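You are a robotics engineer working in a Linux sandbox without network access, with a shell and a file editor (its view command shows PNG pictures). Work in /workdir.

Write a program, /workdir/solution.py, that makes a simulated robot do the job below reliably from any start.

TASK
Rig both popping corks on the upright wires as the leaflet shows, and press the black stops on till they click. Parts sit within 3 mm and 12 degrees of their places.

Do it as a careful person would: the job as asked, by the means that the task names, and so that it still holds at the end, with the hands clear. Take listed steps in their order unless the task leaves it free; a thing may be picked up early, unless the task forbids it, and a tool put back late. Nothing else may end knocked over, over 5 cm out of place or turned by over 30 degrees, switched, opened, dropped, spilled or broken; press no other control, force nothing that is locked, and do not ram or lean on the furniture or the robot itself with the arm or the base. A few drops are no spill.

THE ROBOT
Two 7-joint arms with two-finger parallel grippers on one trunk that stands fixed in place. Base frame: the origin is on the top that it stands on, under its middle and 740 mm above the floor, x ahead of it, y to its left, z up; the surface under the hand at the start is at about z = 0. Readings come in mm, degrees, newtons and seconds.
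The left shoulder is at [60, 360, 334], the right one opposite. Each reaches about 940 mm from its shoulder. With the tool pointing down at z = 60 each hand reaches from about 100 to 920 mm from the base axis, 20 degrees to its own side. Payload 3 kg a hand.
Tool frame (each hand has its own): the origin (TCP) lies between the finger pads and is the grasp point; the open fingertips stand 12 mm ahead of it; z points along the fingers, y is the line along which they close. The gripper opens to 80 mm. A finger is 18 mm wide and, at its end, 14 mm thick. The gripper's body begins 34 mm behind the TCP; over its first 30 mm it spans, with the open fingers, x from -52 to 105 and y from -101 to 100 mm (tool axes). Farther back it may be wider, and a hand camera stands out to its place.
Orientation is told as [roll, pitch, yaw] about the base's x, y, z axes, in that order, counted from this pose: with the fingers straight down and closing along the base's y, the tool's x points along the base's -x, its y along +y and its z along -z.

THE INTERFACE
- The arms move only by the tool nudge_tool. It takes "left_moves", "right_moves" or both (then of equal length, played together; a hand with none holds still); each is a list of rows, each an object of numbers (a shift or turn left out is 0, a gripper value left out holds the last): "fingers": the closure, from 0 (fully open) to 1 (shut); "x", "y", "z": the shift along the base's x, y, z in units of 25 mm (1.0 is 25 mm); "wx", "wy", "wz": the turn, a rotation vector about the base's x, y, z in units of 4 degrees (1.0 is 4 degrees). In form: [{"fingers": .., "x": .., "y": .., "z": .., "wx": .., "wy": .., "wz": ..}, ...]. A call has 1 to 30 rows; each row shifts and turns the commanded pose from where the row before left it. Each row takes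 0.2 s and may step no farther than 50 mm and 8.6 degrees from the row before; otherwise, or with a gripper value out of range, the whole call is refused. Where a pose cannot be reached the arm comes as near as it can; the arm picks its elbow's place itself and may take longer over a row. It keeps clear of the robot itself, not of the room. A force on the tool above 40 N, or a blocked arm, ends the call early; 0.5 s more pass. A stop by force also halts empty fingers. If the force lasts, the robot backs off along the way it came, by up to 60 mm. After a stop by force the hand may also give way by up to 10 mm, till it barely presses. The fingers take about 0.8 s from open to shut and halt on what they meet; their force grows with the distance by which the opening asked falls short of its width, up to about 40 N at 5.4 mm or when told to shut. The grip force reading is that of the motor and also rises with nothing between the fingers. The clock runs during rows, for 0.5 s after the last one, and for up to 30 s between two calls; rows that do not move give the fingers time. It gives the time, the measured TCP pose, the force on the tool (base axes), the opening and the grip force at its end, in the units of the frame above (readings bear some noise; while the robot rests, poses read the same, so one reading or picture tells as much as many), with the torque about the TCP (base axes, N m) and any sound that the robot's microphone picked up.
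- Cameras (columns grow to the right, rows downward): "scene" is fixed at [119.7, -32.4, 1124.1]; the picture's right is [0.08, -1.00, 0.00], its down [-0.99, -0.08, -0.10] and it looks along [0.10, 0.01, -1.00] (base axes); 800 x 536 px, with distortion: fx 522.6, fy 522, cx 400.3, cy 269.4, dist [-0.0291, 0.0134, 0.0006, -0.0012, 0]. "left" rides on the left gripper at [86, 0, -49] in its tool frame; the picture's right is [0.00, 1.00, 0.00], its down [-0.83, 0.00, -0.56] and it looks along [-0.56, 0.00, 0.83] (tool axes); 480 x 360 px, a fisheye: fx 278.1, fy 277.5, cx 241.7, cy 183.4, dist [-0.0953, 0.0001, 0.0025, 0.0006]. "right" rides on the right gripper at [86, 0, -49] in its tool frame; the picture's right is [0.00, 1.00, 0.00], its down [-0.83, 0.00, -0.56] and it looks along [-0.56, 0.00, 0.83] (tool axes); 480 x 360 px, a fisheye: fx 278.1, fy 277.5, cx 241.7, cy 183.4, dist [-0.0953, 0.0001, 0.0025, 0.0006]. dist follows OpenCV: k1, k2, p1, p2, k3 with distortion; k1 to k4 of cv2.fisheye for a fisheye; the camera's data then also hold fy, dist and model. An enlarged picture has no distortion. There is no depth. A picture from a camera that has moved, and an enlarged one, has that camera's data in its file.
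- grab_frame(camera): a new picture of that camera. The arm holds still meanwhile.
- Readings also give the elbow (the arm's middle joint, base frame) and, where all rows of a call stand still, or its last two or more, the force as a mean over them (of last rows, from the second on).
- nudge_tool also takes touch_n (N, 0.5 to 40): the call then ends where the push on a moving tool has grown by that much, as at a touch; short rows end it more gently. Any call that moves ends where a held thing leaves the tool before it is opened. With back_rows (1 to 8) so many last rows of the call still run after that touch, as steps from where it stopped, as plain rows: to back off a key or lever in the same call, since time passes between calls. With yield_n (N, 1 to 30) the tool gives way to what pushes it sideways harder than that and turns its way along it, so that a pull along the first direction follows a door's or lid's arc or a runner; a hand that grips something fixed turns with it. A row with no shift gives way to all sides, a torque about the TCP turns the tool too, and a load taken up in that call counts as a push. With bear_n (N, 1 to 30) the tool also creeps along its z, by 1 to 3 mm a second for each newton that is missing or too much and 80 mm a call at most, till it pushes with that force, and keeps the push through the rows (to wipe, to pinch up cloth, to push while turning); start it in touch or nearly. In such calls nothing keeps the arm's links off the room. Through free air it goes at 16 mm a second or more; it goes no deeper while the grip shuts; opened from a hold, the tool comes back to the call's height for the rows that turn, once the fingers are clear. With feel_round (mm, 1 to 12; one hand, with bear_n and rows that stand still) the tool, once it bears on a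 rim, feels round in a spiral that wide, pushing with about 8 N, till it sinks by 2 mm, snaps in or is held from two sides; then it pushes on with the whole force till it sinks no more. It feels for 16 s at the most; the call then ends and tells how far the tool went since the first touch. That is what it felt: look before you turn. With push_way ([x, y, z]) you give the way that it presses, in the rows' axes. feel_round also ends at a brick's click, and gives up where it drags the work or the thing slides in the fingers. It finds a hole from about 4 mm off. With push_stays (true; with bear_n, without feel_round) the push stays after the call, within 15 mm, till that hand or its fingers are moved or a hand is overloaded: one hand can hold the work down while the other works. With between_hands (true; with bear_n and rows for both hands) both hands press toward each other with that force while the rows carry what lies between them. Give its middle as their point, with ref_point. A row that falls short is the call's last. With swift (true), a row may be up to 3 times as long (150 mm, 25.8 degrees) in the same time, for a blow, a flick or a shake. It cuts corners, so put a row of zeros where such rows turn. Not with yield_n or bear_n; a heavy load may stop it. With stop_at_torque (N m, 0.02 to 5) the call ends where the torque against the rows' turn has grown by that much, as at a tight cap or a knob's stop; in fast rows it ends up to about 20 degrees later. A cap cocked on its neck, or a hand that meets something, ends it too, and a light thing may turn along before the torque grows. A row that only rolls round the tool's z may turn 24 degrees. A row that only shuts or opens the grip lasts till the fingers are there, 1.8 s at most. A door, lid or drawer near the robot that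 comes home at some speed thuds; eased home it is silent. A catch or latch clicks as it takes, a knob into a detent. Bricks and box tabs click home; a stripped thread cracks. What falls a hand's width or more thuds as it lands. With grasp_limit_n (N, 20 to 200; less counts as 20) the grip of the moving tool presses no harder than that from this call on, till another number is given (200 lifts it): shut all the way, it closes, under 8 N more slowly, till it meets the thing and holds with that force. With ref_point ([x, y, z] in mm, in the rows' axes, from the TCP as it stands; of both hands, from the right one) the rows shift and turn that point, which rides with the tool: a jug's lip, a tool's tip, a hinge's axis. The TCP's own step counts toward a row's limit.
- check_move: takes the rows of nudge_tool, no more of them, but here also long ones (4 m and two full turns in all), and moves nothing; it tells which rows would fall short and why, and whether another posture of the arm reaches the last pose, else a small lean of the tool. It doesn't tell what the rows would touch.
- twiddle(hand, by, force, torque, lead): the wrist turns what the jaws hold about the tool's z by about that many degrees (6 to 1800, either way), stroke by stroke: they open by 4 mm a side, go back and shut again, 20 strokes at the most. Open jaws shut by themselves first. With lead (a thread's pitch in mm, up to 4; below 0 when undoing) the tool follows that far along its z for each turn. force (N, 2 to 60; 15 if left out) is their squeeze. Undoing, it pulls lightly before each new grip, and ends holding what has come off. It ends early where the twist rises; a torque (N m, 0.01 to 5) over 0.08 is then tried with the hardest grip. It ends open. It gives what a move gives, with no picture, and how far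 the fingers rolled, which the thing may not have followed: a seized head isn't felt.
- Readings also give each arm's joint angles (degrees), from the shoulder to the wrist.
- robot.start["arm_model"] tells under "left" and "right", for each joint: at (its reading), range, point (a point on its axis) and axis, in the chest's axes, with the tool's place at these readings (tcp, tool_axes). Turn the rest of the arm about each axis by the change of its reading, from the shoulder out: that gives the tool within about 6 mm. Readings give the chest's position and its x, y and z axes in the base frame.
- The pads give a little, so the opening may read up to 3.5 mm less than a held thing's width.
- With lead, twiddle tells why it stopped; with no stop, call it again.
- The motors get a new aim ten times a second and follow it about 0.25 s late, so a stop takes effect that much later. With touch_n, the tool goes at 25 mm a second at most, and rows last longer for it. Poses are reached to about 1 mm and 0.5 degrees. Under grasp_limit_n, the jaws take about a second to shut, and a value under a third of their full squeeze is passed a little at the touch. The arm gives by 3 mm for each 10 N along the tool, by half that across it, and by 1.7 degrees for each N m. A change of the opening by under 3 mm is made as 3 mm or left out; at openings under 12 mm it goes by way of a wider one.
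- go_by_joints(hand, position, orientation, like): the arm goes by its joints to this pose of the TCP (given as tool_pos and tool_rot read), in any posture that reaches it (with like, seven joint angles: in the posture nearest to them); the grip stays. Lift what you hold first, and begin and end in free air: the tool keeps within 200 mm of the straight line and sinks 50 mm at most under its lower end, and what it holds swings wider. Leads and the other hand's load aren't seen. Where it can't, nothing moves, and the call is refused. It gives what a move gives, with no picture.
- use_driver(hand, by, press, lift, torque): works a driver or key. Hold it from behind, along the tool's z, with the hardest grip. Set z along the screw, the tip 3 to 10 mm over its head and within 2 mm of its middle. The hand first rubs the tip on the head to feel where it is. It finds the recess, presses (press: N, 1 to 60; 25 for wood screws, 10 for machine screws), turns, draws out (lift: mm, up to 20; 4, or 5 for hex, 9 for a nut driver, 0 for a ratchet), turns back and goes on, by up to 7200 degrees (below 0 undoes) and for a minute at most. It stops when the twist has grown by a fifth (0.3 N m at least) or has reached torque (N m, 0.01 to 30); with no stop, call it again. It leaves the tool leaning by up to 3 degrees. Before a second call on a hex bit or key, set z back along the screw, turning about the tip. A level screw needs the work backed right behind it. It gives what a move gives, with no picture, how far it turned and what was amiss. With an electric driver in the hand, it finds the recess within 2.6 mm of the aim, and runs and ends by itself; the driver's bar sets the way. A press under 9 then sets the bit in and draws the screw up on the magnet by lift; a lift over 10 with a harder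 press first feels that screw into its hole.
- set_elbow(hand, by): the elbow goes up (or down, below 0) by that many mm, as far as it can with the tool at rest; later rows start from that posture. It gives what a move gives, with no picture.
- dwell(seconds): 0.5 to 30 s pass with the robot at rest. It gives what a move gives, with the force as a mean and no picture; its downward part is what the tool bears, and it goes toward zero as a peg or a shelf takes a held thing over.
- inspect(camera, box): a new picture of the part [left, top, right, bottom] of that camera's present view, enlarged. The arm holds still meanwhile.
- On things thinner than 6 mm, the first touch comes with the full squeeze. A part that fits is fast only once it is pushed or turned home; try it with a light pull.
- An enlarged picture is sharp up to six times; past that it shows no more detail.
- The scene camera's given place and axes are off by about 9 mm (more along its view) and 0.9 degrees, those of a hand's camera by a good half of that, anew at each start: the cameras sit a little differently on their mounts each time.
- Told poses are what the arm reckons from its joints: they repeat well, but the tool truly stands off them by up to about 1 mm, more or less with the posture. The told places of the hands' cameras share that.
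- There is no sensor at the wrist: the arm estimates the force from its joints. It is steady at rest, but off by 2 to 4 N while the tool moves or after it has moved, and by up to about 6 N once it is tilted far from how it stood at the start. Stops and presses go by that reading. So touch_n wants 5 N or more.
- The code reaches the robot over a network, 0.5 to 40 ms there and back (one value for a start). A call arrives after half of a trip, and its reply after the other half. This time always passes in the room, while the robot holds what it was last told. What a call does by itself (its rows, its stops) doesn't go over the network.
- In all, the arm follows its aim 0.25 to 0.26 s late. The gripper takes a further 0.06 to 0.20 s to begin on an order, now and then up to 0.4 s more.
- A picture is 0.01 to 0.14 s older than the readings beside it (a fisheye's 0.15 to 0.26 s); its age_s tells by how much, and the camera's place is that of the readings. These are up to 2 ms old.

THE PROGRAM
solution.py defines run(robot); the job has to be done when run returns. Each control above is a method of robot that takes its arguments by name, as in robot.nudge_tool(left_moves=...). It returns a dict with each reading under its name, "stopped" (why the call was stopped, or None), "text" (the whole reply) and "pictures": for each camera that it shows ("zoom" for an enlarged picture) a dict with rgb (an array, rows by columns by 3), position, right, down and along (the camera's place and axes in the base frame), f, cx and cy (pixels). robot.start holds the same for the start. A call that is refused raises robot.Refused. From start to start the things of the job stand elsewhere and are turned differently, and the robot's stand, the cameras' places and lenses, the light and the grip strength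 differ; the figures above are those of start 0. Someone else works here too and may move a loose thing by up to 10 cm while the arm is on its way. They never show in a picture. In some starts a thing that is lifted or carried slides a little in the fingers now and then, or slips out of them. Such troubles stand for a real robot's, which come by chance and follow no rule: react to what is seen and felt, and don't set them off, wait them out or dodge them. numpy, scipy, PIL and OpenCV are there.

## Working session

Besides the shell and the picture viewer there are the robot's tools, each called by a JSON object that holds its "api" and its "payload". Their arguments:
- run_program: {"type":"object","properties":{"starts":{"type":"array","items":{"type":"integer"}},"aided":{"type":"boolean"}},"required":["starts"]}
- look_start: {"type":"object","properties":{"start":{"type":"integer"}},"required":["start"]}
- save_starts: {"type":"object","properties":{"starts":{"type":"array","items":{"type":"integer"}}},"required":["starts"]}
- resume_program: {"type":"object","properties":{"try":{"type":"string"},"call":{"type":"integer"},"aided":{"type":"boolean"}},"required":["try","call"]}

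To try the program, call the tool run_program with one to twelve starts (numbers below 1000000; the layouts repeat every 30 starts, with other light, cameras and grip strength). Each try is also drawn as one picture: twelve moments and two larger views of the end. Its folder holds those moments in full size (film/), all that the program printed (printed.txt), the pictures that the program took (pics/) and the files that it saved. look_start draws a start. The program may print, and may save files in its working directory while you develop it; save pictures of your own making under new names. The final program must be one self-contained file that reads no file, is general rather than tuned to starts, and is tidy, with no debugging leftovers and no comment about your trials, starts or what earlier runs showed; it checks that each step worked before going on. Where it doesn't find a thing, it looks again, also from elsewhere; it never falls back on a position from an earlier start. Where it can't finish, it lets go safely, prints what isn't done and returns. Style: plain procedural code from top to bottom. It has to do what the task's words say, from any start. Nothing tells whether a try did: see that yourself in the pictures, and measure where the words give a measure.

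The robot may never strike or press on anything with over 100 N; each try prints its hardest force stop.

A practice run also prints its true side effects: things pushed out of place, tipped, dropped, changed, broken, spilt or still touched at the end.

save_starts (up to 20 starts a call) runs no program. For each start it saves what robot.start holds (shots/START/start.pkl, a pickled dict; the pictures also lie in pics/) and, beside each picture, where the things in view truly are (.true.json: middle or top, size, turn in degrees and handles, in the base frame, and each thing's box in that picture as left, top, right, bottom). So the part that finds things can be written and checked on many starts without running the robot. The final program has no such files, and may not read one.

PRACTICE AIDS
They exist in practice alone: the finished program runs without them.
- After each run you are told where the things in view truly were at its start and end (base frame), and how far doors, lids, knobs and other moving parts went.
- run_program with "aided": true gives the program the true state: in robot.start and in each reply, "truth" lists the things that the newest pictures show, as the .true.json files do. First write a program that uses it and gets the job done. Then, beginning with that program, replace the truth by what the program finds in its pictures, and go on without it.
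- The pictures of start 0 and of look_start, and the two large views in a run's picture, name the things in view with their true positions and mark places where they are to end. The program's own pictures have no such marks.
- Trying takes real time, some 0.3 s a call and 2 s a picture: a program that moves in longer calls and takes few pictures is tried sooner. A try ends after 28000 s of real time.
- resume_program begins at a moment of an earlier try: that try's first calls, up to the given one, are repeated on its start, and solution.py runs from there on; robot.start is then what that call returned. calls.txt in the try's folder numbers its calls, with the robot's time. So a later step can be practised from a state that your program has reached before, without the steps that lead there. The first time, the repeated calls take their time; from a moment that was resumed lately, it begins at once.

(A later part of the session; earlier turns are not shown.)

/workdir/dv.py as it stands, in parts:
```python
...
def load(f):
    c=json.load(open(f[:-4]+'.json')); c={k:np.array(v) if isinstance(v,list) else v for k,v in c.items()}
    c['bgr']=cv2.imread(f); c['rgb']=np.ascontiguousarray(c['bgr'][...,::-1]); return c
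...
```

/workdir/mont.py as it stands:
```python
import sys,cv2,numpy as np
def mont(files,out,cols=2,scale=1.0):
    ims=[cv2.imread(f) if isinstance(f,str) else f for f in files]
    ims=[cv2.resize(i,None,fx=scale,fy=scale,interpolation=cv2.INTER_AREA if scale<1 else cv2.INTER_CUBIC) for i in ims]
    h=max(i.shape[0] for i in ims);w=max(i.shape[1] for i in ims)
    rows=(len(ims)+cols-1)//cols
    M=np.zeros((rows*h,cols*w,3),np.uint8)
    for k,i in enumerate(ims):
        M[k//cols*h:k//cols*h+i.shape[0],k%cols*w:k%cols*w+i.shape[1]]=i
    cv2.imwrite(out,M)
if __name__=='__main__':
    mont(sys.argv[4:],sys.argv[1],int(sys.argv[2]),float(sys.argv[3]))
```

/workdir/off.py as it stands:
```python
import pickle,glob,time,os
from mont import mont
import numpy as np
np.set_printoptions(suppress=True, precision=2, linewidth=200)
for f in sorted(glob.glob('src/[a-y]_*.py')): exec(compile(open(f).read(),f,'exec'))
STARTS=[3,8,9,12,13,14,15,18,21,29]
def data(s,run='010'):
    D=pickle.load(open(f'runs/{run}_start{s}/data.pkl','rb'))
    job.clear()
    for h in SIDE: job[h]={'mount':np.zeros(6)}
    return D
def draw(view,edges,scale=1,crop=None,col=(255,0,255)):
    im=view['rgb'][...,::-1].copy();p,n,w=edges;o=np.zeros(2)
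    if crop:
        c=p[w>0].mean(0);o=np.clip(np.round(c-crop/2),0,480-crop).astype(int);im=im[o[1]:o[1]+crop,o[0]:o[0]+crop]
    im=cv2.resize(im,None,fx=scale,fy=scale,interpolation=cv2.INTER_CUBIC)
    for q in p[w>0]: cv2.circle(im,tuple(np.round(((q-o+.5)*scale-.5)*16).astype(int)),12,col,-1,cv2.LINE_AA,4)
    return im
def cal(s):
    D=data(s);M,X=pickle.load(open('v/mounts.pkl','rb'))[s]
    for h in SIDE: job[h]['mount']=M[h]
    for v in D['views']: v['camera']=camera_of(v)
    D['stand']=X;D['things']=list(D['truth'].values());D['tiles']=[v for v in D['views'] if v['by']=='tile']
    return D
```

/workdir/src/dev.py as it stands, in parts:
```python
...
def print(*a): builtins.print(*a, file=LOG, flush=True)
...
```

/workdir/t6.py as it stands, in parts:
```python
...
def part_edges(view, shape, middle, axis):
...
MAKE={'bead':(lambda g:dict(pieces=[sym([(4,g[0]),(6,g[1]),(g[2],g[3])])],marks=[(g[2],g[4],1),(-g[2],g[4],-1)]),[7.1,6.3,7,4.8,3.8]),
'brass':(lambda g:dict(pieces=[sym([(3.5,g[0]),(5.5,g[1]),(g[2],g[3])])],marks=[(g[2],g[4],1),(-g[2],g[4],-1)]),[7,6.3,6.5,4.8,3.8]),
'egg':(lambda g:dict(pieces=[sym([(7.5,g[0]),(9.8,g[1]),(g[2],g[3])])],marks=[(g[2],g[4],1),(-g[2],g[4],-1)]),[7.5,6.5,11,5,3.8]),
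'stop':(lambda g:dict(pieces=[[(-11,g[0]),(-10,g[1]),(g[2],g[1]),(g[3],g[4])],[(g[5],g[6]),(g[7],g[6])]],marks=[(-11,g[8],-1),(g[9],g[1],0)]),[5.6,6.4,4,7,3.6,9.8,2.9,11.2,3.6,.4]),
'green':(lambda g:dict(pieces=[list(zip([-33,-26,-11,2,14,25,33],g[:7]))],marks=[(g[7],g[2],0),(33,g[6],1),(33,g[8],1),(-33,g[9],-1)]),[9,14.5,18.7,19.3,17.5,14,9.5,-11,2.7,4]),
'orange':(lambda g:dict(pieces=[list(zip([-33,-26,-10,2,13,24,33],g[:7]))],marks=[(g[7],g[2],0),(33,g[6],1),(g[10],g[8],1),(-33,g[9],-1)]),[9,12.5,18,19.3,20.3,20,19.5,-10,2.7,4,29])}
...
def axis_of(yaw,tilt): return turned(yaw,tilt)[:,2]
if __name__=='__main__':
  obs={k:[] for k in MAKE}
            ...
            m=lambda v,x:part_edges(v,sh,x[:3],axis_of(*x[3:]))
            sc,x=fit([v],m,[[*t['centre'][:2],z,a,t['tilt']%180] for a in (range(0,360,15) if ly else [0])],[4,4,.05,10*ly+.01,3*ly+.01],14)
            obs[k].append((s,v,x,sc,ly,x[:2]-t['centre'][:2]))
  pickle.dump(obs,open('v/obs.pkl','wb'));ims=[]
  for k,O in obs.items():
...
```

View /workdir/v/a.png

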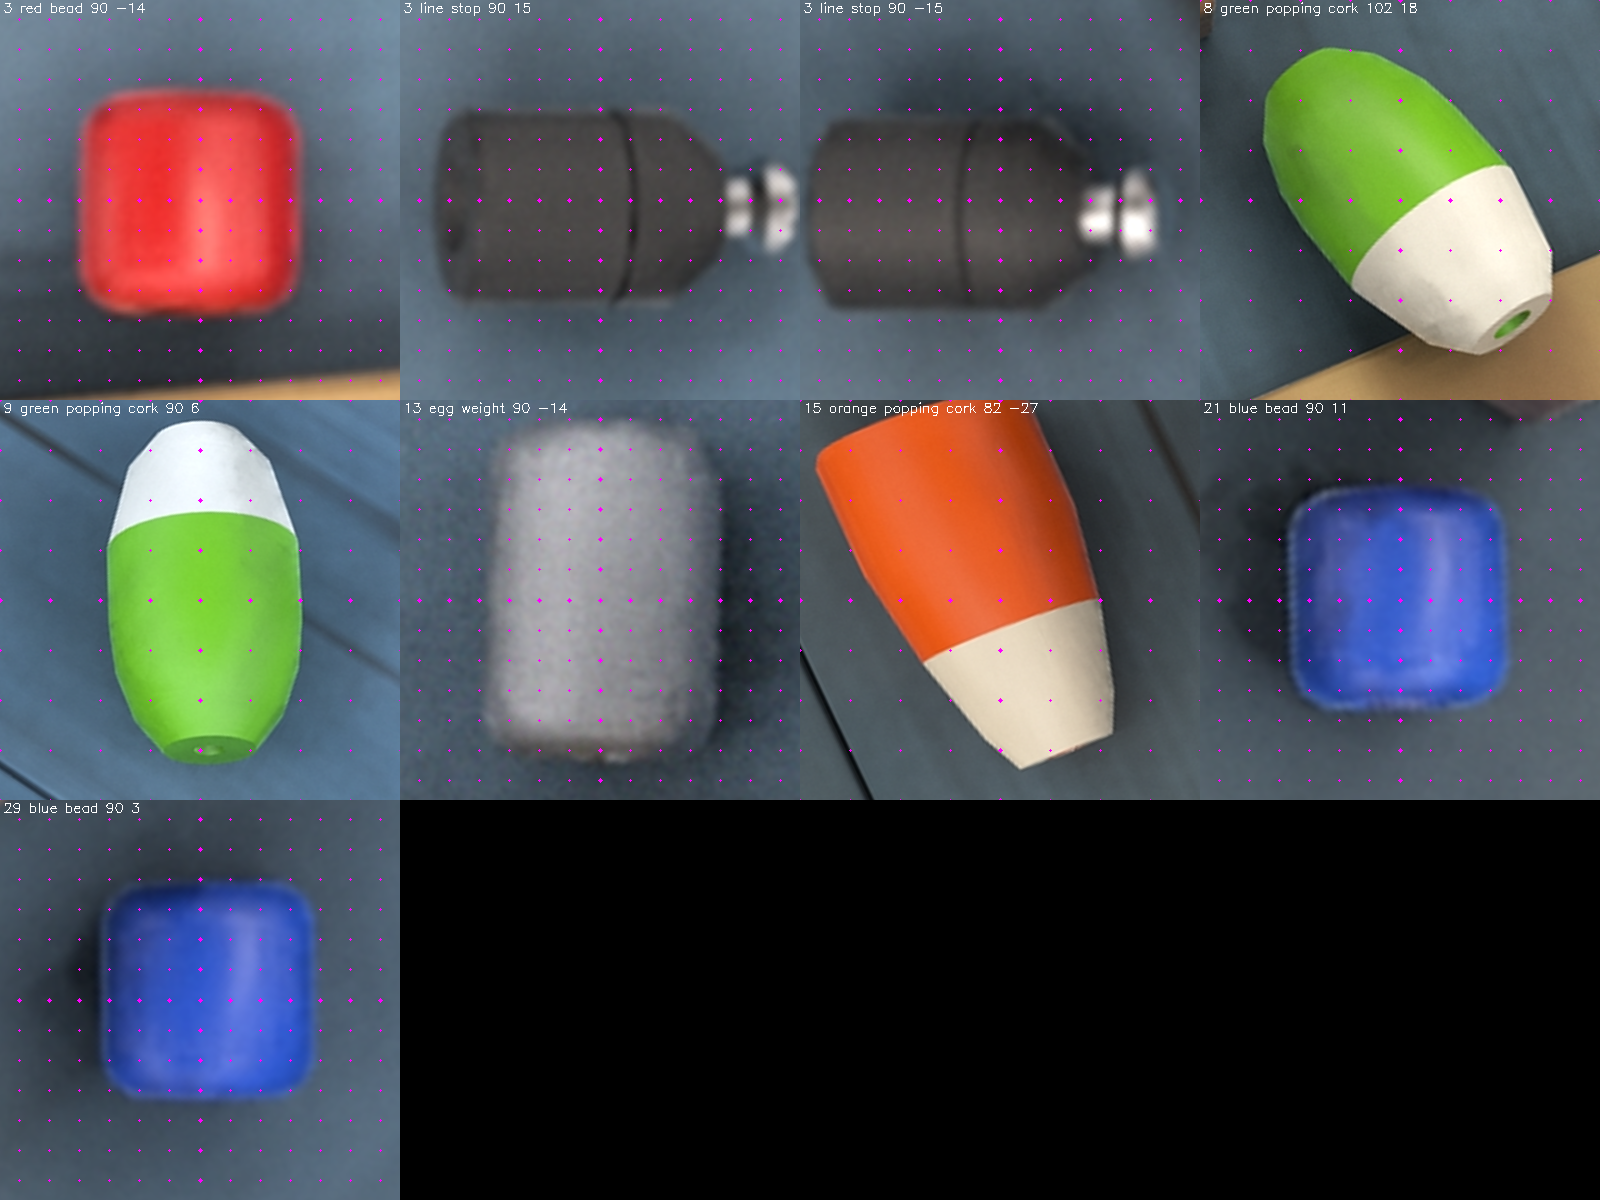

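```bash
cd /workdir && sed -i 's/sc,x=fit(\[v\],m,/sc,x=fit([dict(v)],m,/' t6.py && time python3 t6.py
```

```text
bead 41 match [0.53 0.54 0.63 0.72] err [1.18 1.37] [3.74 3.09]
   [7.07 6.48 7.14 4.71 3.34] [0.53 0.56 0.61 0.73]
brass 41 match [0.53 0.56 0.61 0.66] err [1.17 1.42] [3.55 2.88]
   [6.45 6.14 6.01 4.8  3.42] [0.6  0.63 0.68 0.77]
egg 39 match [0.31 0.42 0.46 0.57] err [1.12 1.34] [2.45 3.36]
   [ 7.19  7.   11.35  1.06  3.36] [0.38 0.46 0.51 0.58]
stop 39 match [0.45 0.48 0.52 0.62] err [1.53 1.21] [6.34 3.78]
   [ 4.91  6.27  3.4   6.56  3.87  9.75  2.68 11.35  5.27  0.19] [0.45 0.5  0.54 0.64]
green 21 match [0.51 0.53 0.58 0.68] err [1.   1.63] [1.86 3.03]
   [ 9.61 14.99 19.03 19.25 18.42 14.96  9.06 -9.74  2.75  4.01] [0.56 0.61 0.64 0.74]
orange 20 match [0.58 0.6  0.65 0.72] err [2.07 2.94] [5.69 4.72]
   [ 11.88  12.5   17.64  19.49  20.51  20.52  19.58 -10.71   2.8    4.    29.09] [0.56 0.63 0.68 0.74]
real	0m59.128s
user	1m9.783s
sys	0m0.885s
```

View /workdir/v/a.png

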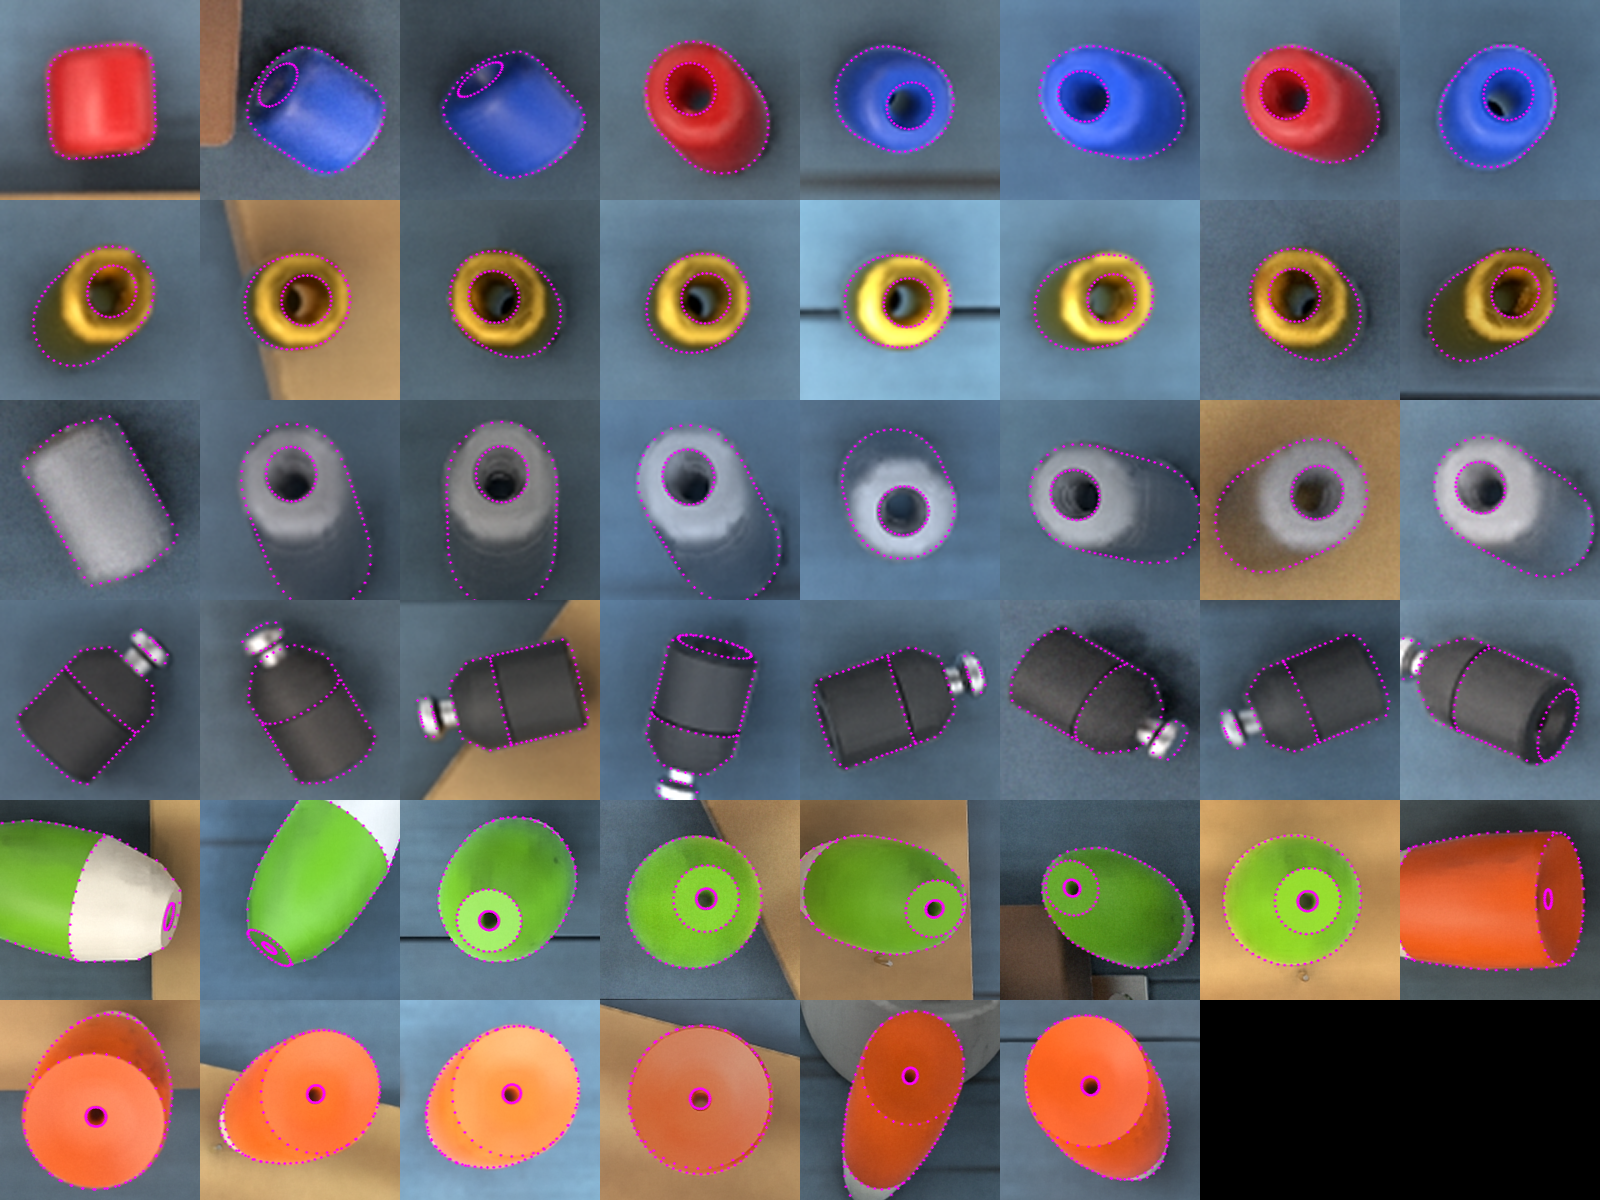

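```bash
cd /workdir && cat > t7.py <<'E'
exec(open('t6.py').read().split("if __name__")[0])
obs=pickle.load(open('v/obs.pkl','rb'))
im=np.full((900,1500,3),40,np.uint8)
def plot(rgb,col,bgv):
    L=np.log(rgb.astype(float)+25)
    for l in L[np.random.permutation(len(L))[:25]]:
        cv2.circle(im,(int(300+(l[0]-l[1])*350),int(520-(l[1]-l[2])*330)),1,col,-1)
        cv2.circle(im,(int(1150+(l[0]-l[2])*200),int(450-(l.max()-bgv)*330)),1,col,-1)
C={'bead':(0,0,255),'brass':(0,255,255),'egg':(255,255,255),'stop':(255,0,255),'green':(0,255,0),'orange':(0,128,255)}
for k,O in obs.items():
    sh=MAKE[k][0](MAKE[k][1])
    for s,v,x,sc,ly,e in O:
        p=part_edges(v,sh,x[:3],axis_of(*x[3:]))[0][:60];c=p.mean(0)
        q=np.round(c+(p-c)*.75).astype(int);o=np.clip(np.round(c+(p-c)*1.8).astype(int),0,479)
        bg=v['rgb'][o[:,1],o[:,0]];bgv=np.log(np.median(bg.max(1))+25.)
        plot(v['rgb'][q[:,1],q[:,0]],C[k],bgv);plot(bg[::6],(200,120,0),bgv)
for a in np.arange(-1,2,.25):
    cv2.putText(im,'%.2f'%a,(int(300+a*350)-10,890),0,.35,(255,255,255));cv2.putText(im,'%.2f'%a,(0,int(520-a*330)),0,.35,(255,255,255))
    cv2.putText(im,'%.2f'%a,(1460,int(450-a*330)),0,.35,(255,255,255))
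cv2.imwrite('v/a.png',im)
ims=[]
for s in (13,21):
  D=cal(s)
  for v in D['tiles'][4:8]+D['tiles'][12:16]:
    L=np.log(cv2.GaussianBlur(v['rgb'],(0,0),1)+np.float32(25));d=np.linalg.norm(L-np.log(cv2.medianBlur(v['rgb'],71)+np.float32(25)),axis=-1)
    m=cv2.morphologyEx((d>.22).astype(np.uint8),cv2.MORPH_OPEN,np.ones((4,4),np.uint8))
    o=v['rgb'][...,::-1].copy();cv2.drawContours(o,cv2.findContours(m,cv2.RETR_EXTERNAL,cv2.CHAIN_APPROX_NONE)[0],-1,(255,0,255),1);ims.append(o)
mont(ims,'v/b.png',4,.75)
E
time python3 t7.py
```

```text
real	0m1.172s
user	0m1.206s
sys	0m0.171s
```

View /workdir/v/a.png

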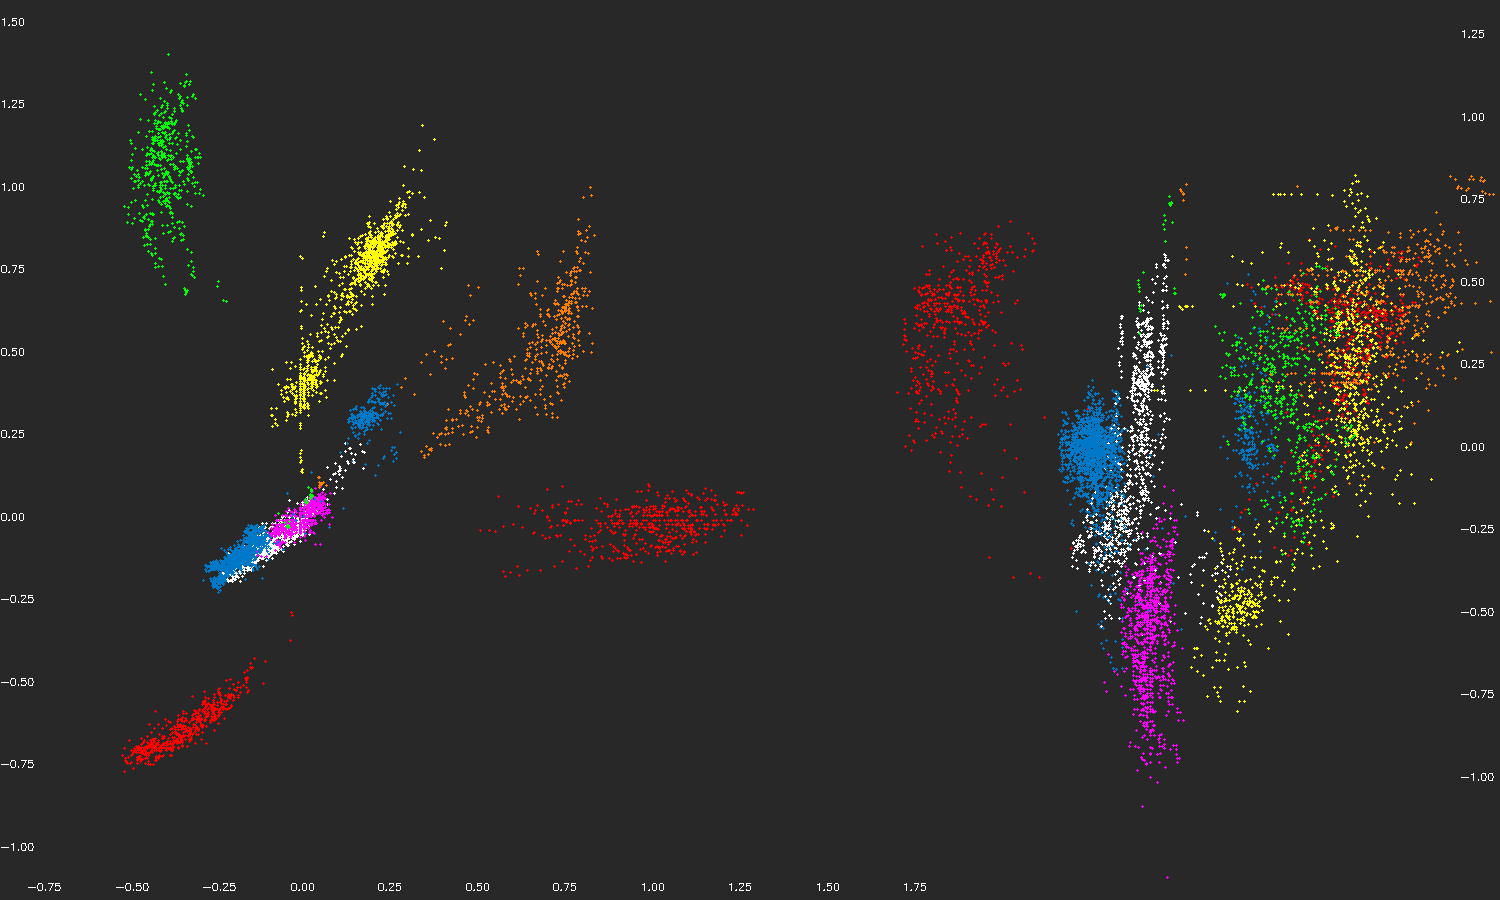

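View /workdir/v/b.png

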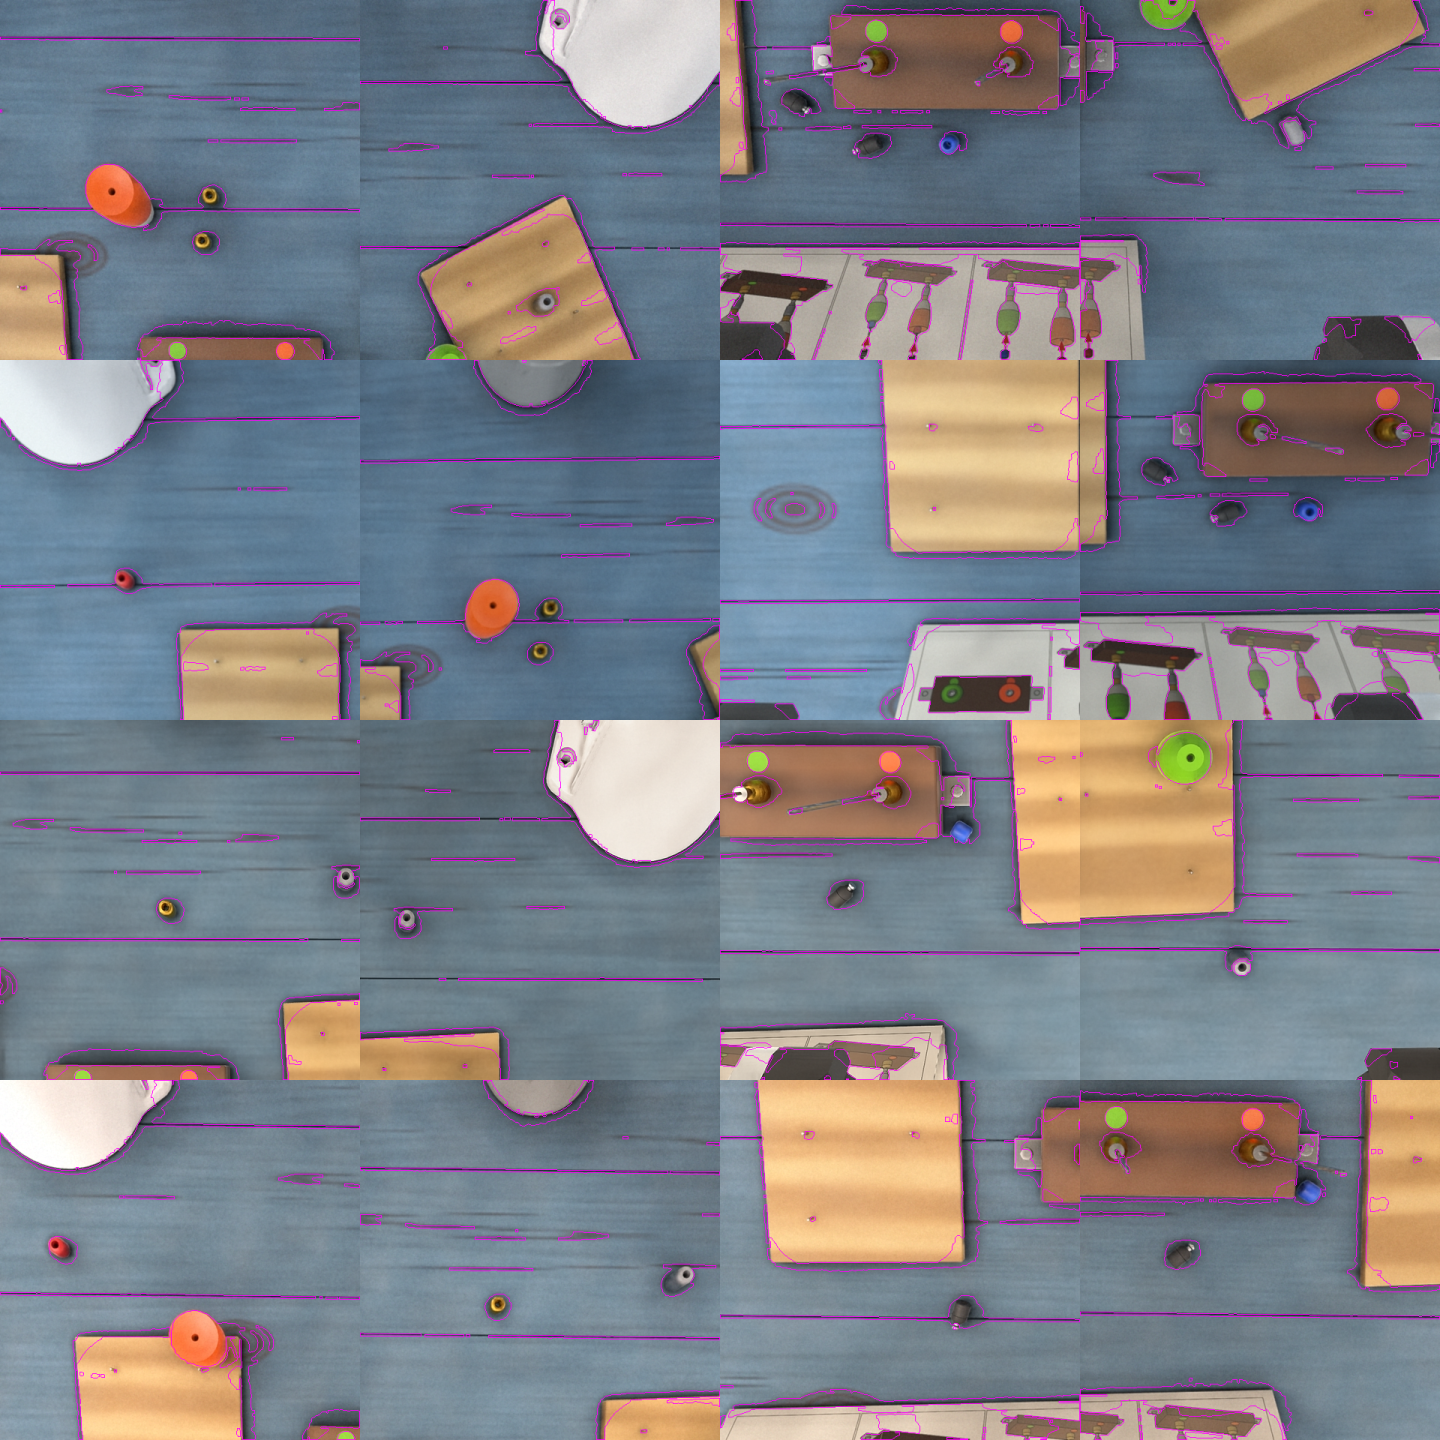

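```bash
cd /workdir && python3 - <<'E'
import pickle,cv2,numpy as np
from mont import mont
np.set_printoptions(suppress=True,precision=2,linewidth=200)
st=pickle.load(open('shots/0/start.pkl','rb'))
for h in ('left','right'):
    for k,v in st['arm_model'][h].items(): print(h,k,np.array(v).tolist())
ims=[]
for s in (13,19,6,18,22,10):
    st=pickle.load(open(f'shots/{s}/start.pkl','rb'));p=st['pictures']['scene'];im=p['rgb'][...,::-1].copy()
    R=np.array([p['right'],p['down'],p['along']])
    def pr(P):
        q=R@(np.array(P)-p['position']);return q[:2]/q[2]*p['f']+[p['cx'],p['cy']]
    c=pr([0,0,150]);x0,y0=int(np.clip(c[0]-130,0,540)),int(np.clip(c[1]-130,0,276))
    im=cv2.resize(im[y0:y0+260,x0:x0+260],None,fx=2,fy=2,interpolation=cv2.INTER_CUBIC)
    for z in range(0,500,100): cv2.circle(im,tuple(((pr([0,0,z])-[x0,y0])*2).astype(int)),2,(0,0,255),-1)
    for P in ([100,0,0],[0,100,0],[0,-100,0]): cv2.circle(im,tuple(((pr(P)-[x0,y0])*2).astype(int)),2,(0,255,0),-1)
    ims.append(im)
mont(ims,'v/a.png',3)
E
```

```text
left at [3.62, -22.69, 0.83, 141.13, 0.37, 61.47, 4.22]
left range [[-164.0, 164.0], [-99.0, 99.0], [-164.0, 164.0], [6.0, 174.0], [-164.0, 164.0], [-33.0, 179.0], [-209.0, 119.0]]
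left point [[60.0, 360.0, 0.0], [60.0, 360.0, 0.0], [-61.6, 367.7, 291.6], [14.2, 361.7, 323.4], [390.1, 333.5, 213.0], [390.1, 333.5, 213.0], [478.0, 327.0, 106.2]]
left axis [[0.0, 0.0, -1.0], [0.0631, 0.998, 0.0], [0.3849, -0.0244, -0.9226], [0.0765, 0.9971, 0.0056], [-0.8769, 0.0646, 0.4763], [0.0735, 0.9973, -0.0001], [-0.0015, 0.0002, 1.0]]
left slides [False, False, False, False, False, False, False]
left tcp [478.2, 327.0, 6.2]
left tool_axes [[-1.0, -0.0002, -0.0015], [-0.0002, 1.0, -0.0002], [0.0015, -0.0002, -1.0]]
right at [16.03, -1.57, 4.51, 117.35, 0.14, 64.2, 20.49]
right range [[-164.0, 164.0], [-99.0, 99.0], [-164.0, 164.0], [6.0, 174.0], [-164.0, 164.0], [-33.0, 179.0], [-209.0, 119.0]]
right point [[60.0, -360.0, 0.0], [60.0, -360.0, 0.0], [51.7, -362.4, 315.9], [128.9, -333.5, 318.2], [486.3, -199.7, 225.4], [486.3, -199.7, 225.4], [568.8, -168.9, 118.5]]
right axis [[0.0, 0.0, 1.0], [-0.2762, 0.9611, 0.0], [-0.0264, -0.0076, 0.9996], [-0.351, 0.9364, -0.0022], [0.8435, 0.3151, -0.435], [-0.35, 0.9368, 0.0], [0.0003, 0.0001, -1.0]]
right slides [False, False, False, False, False, False, False]
right tcp [568.8, -168.9, 18.5]
right tool_axes [[-1.0, 0.0, -0.0003], [0.0, 1.0, 0.0001], [0.0003, 0.0001, -1.0]]
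```

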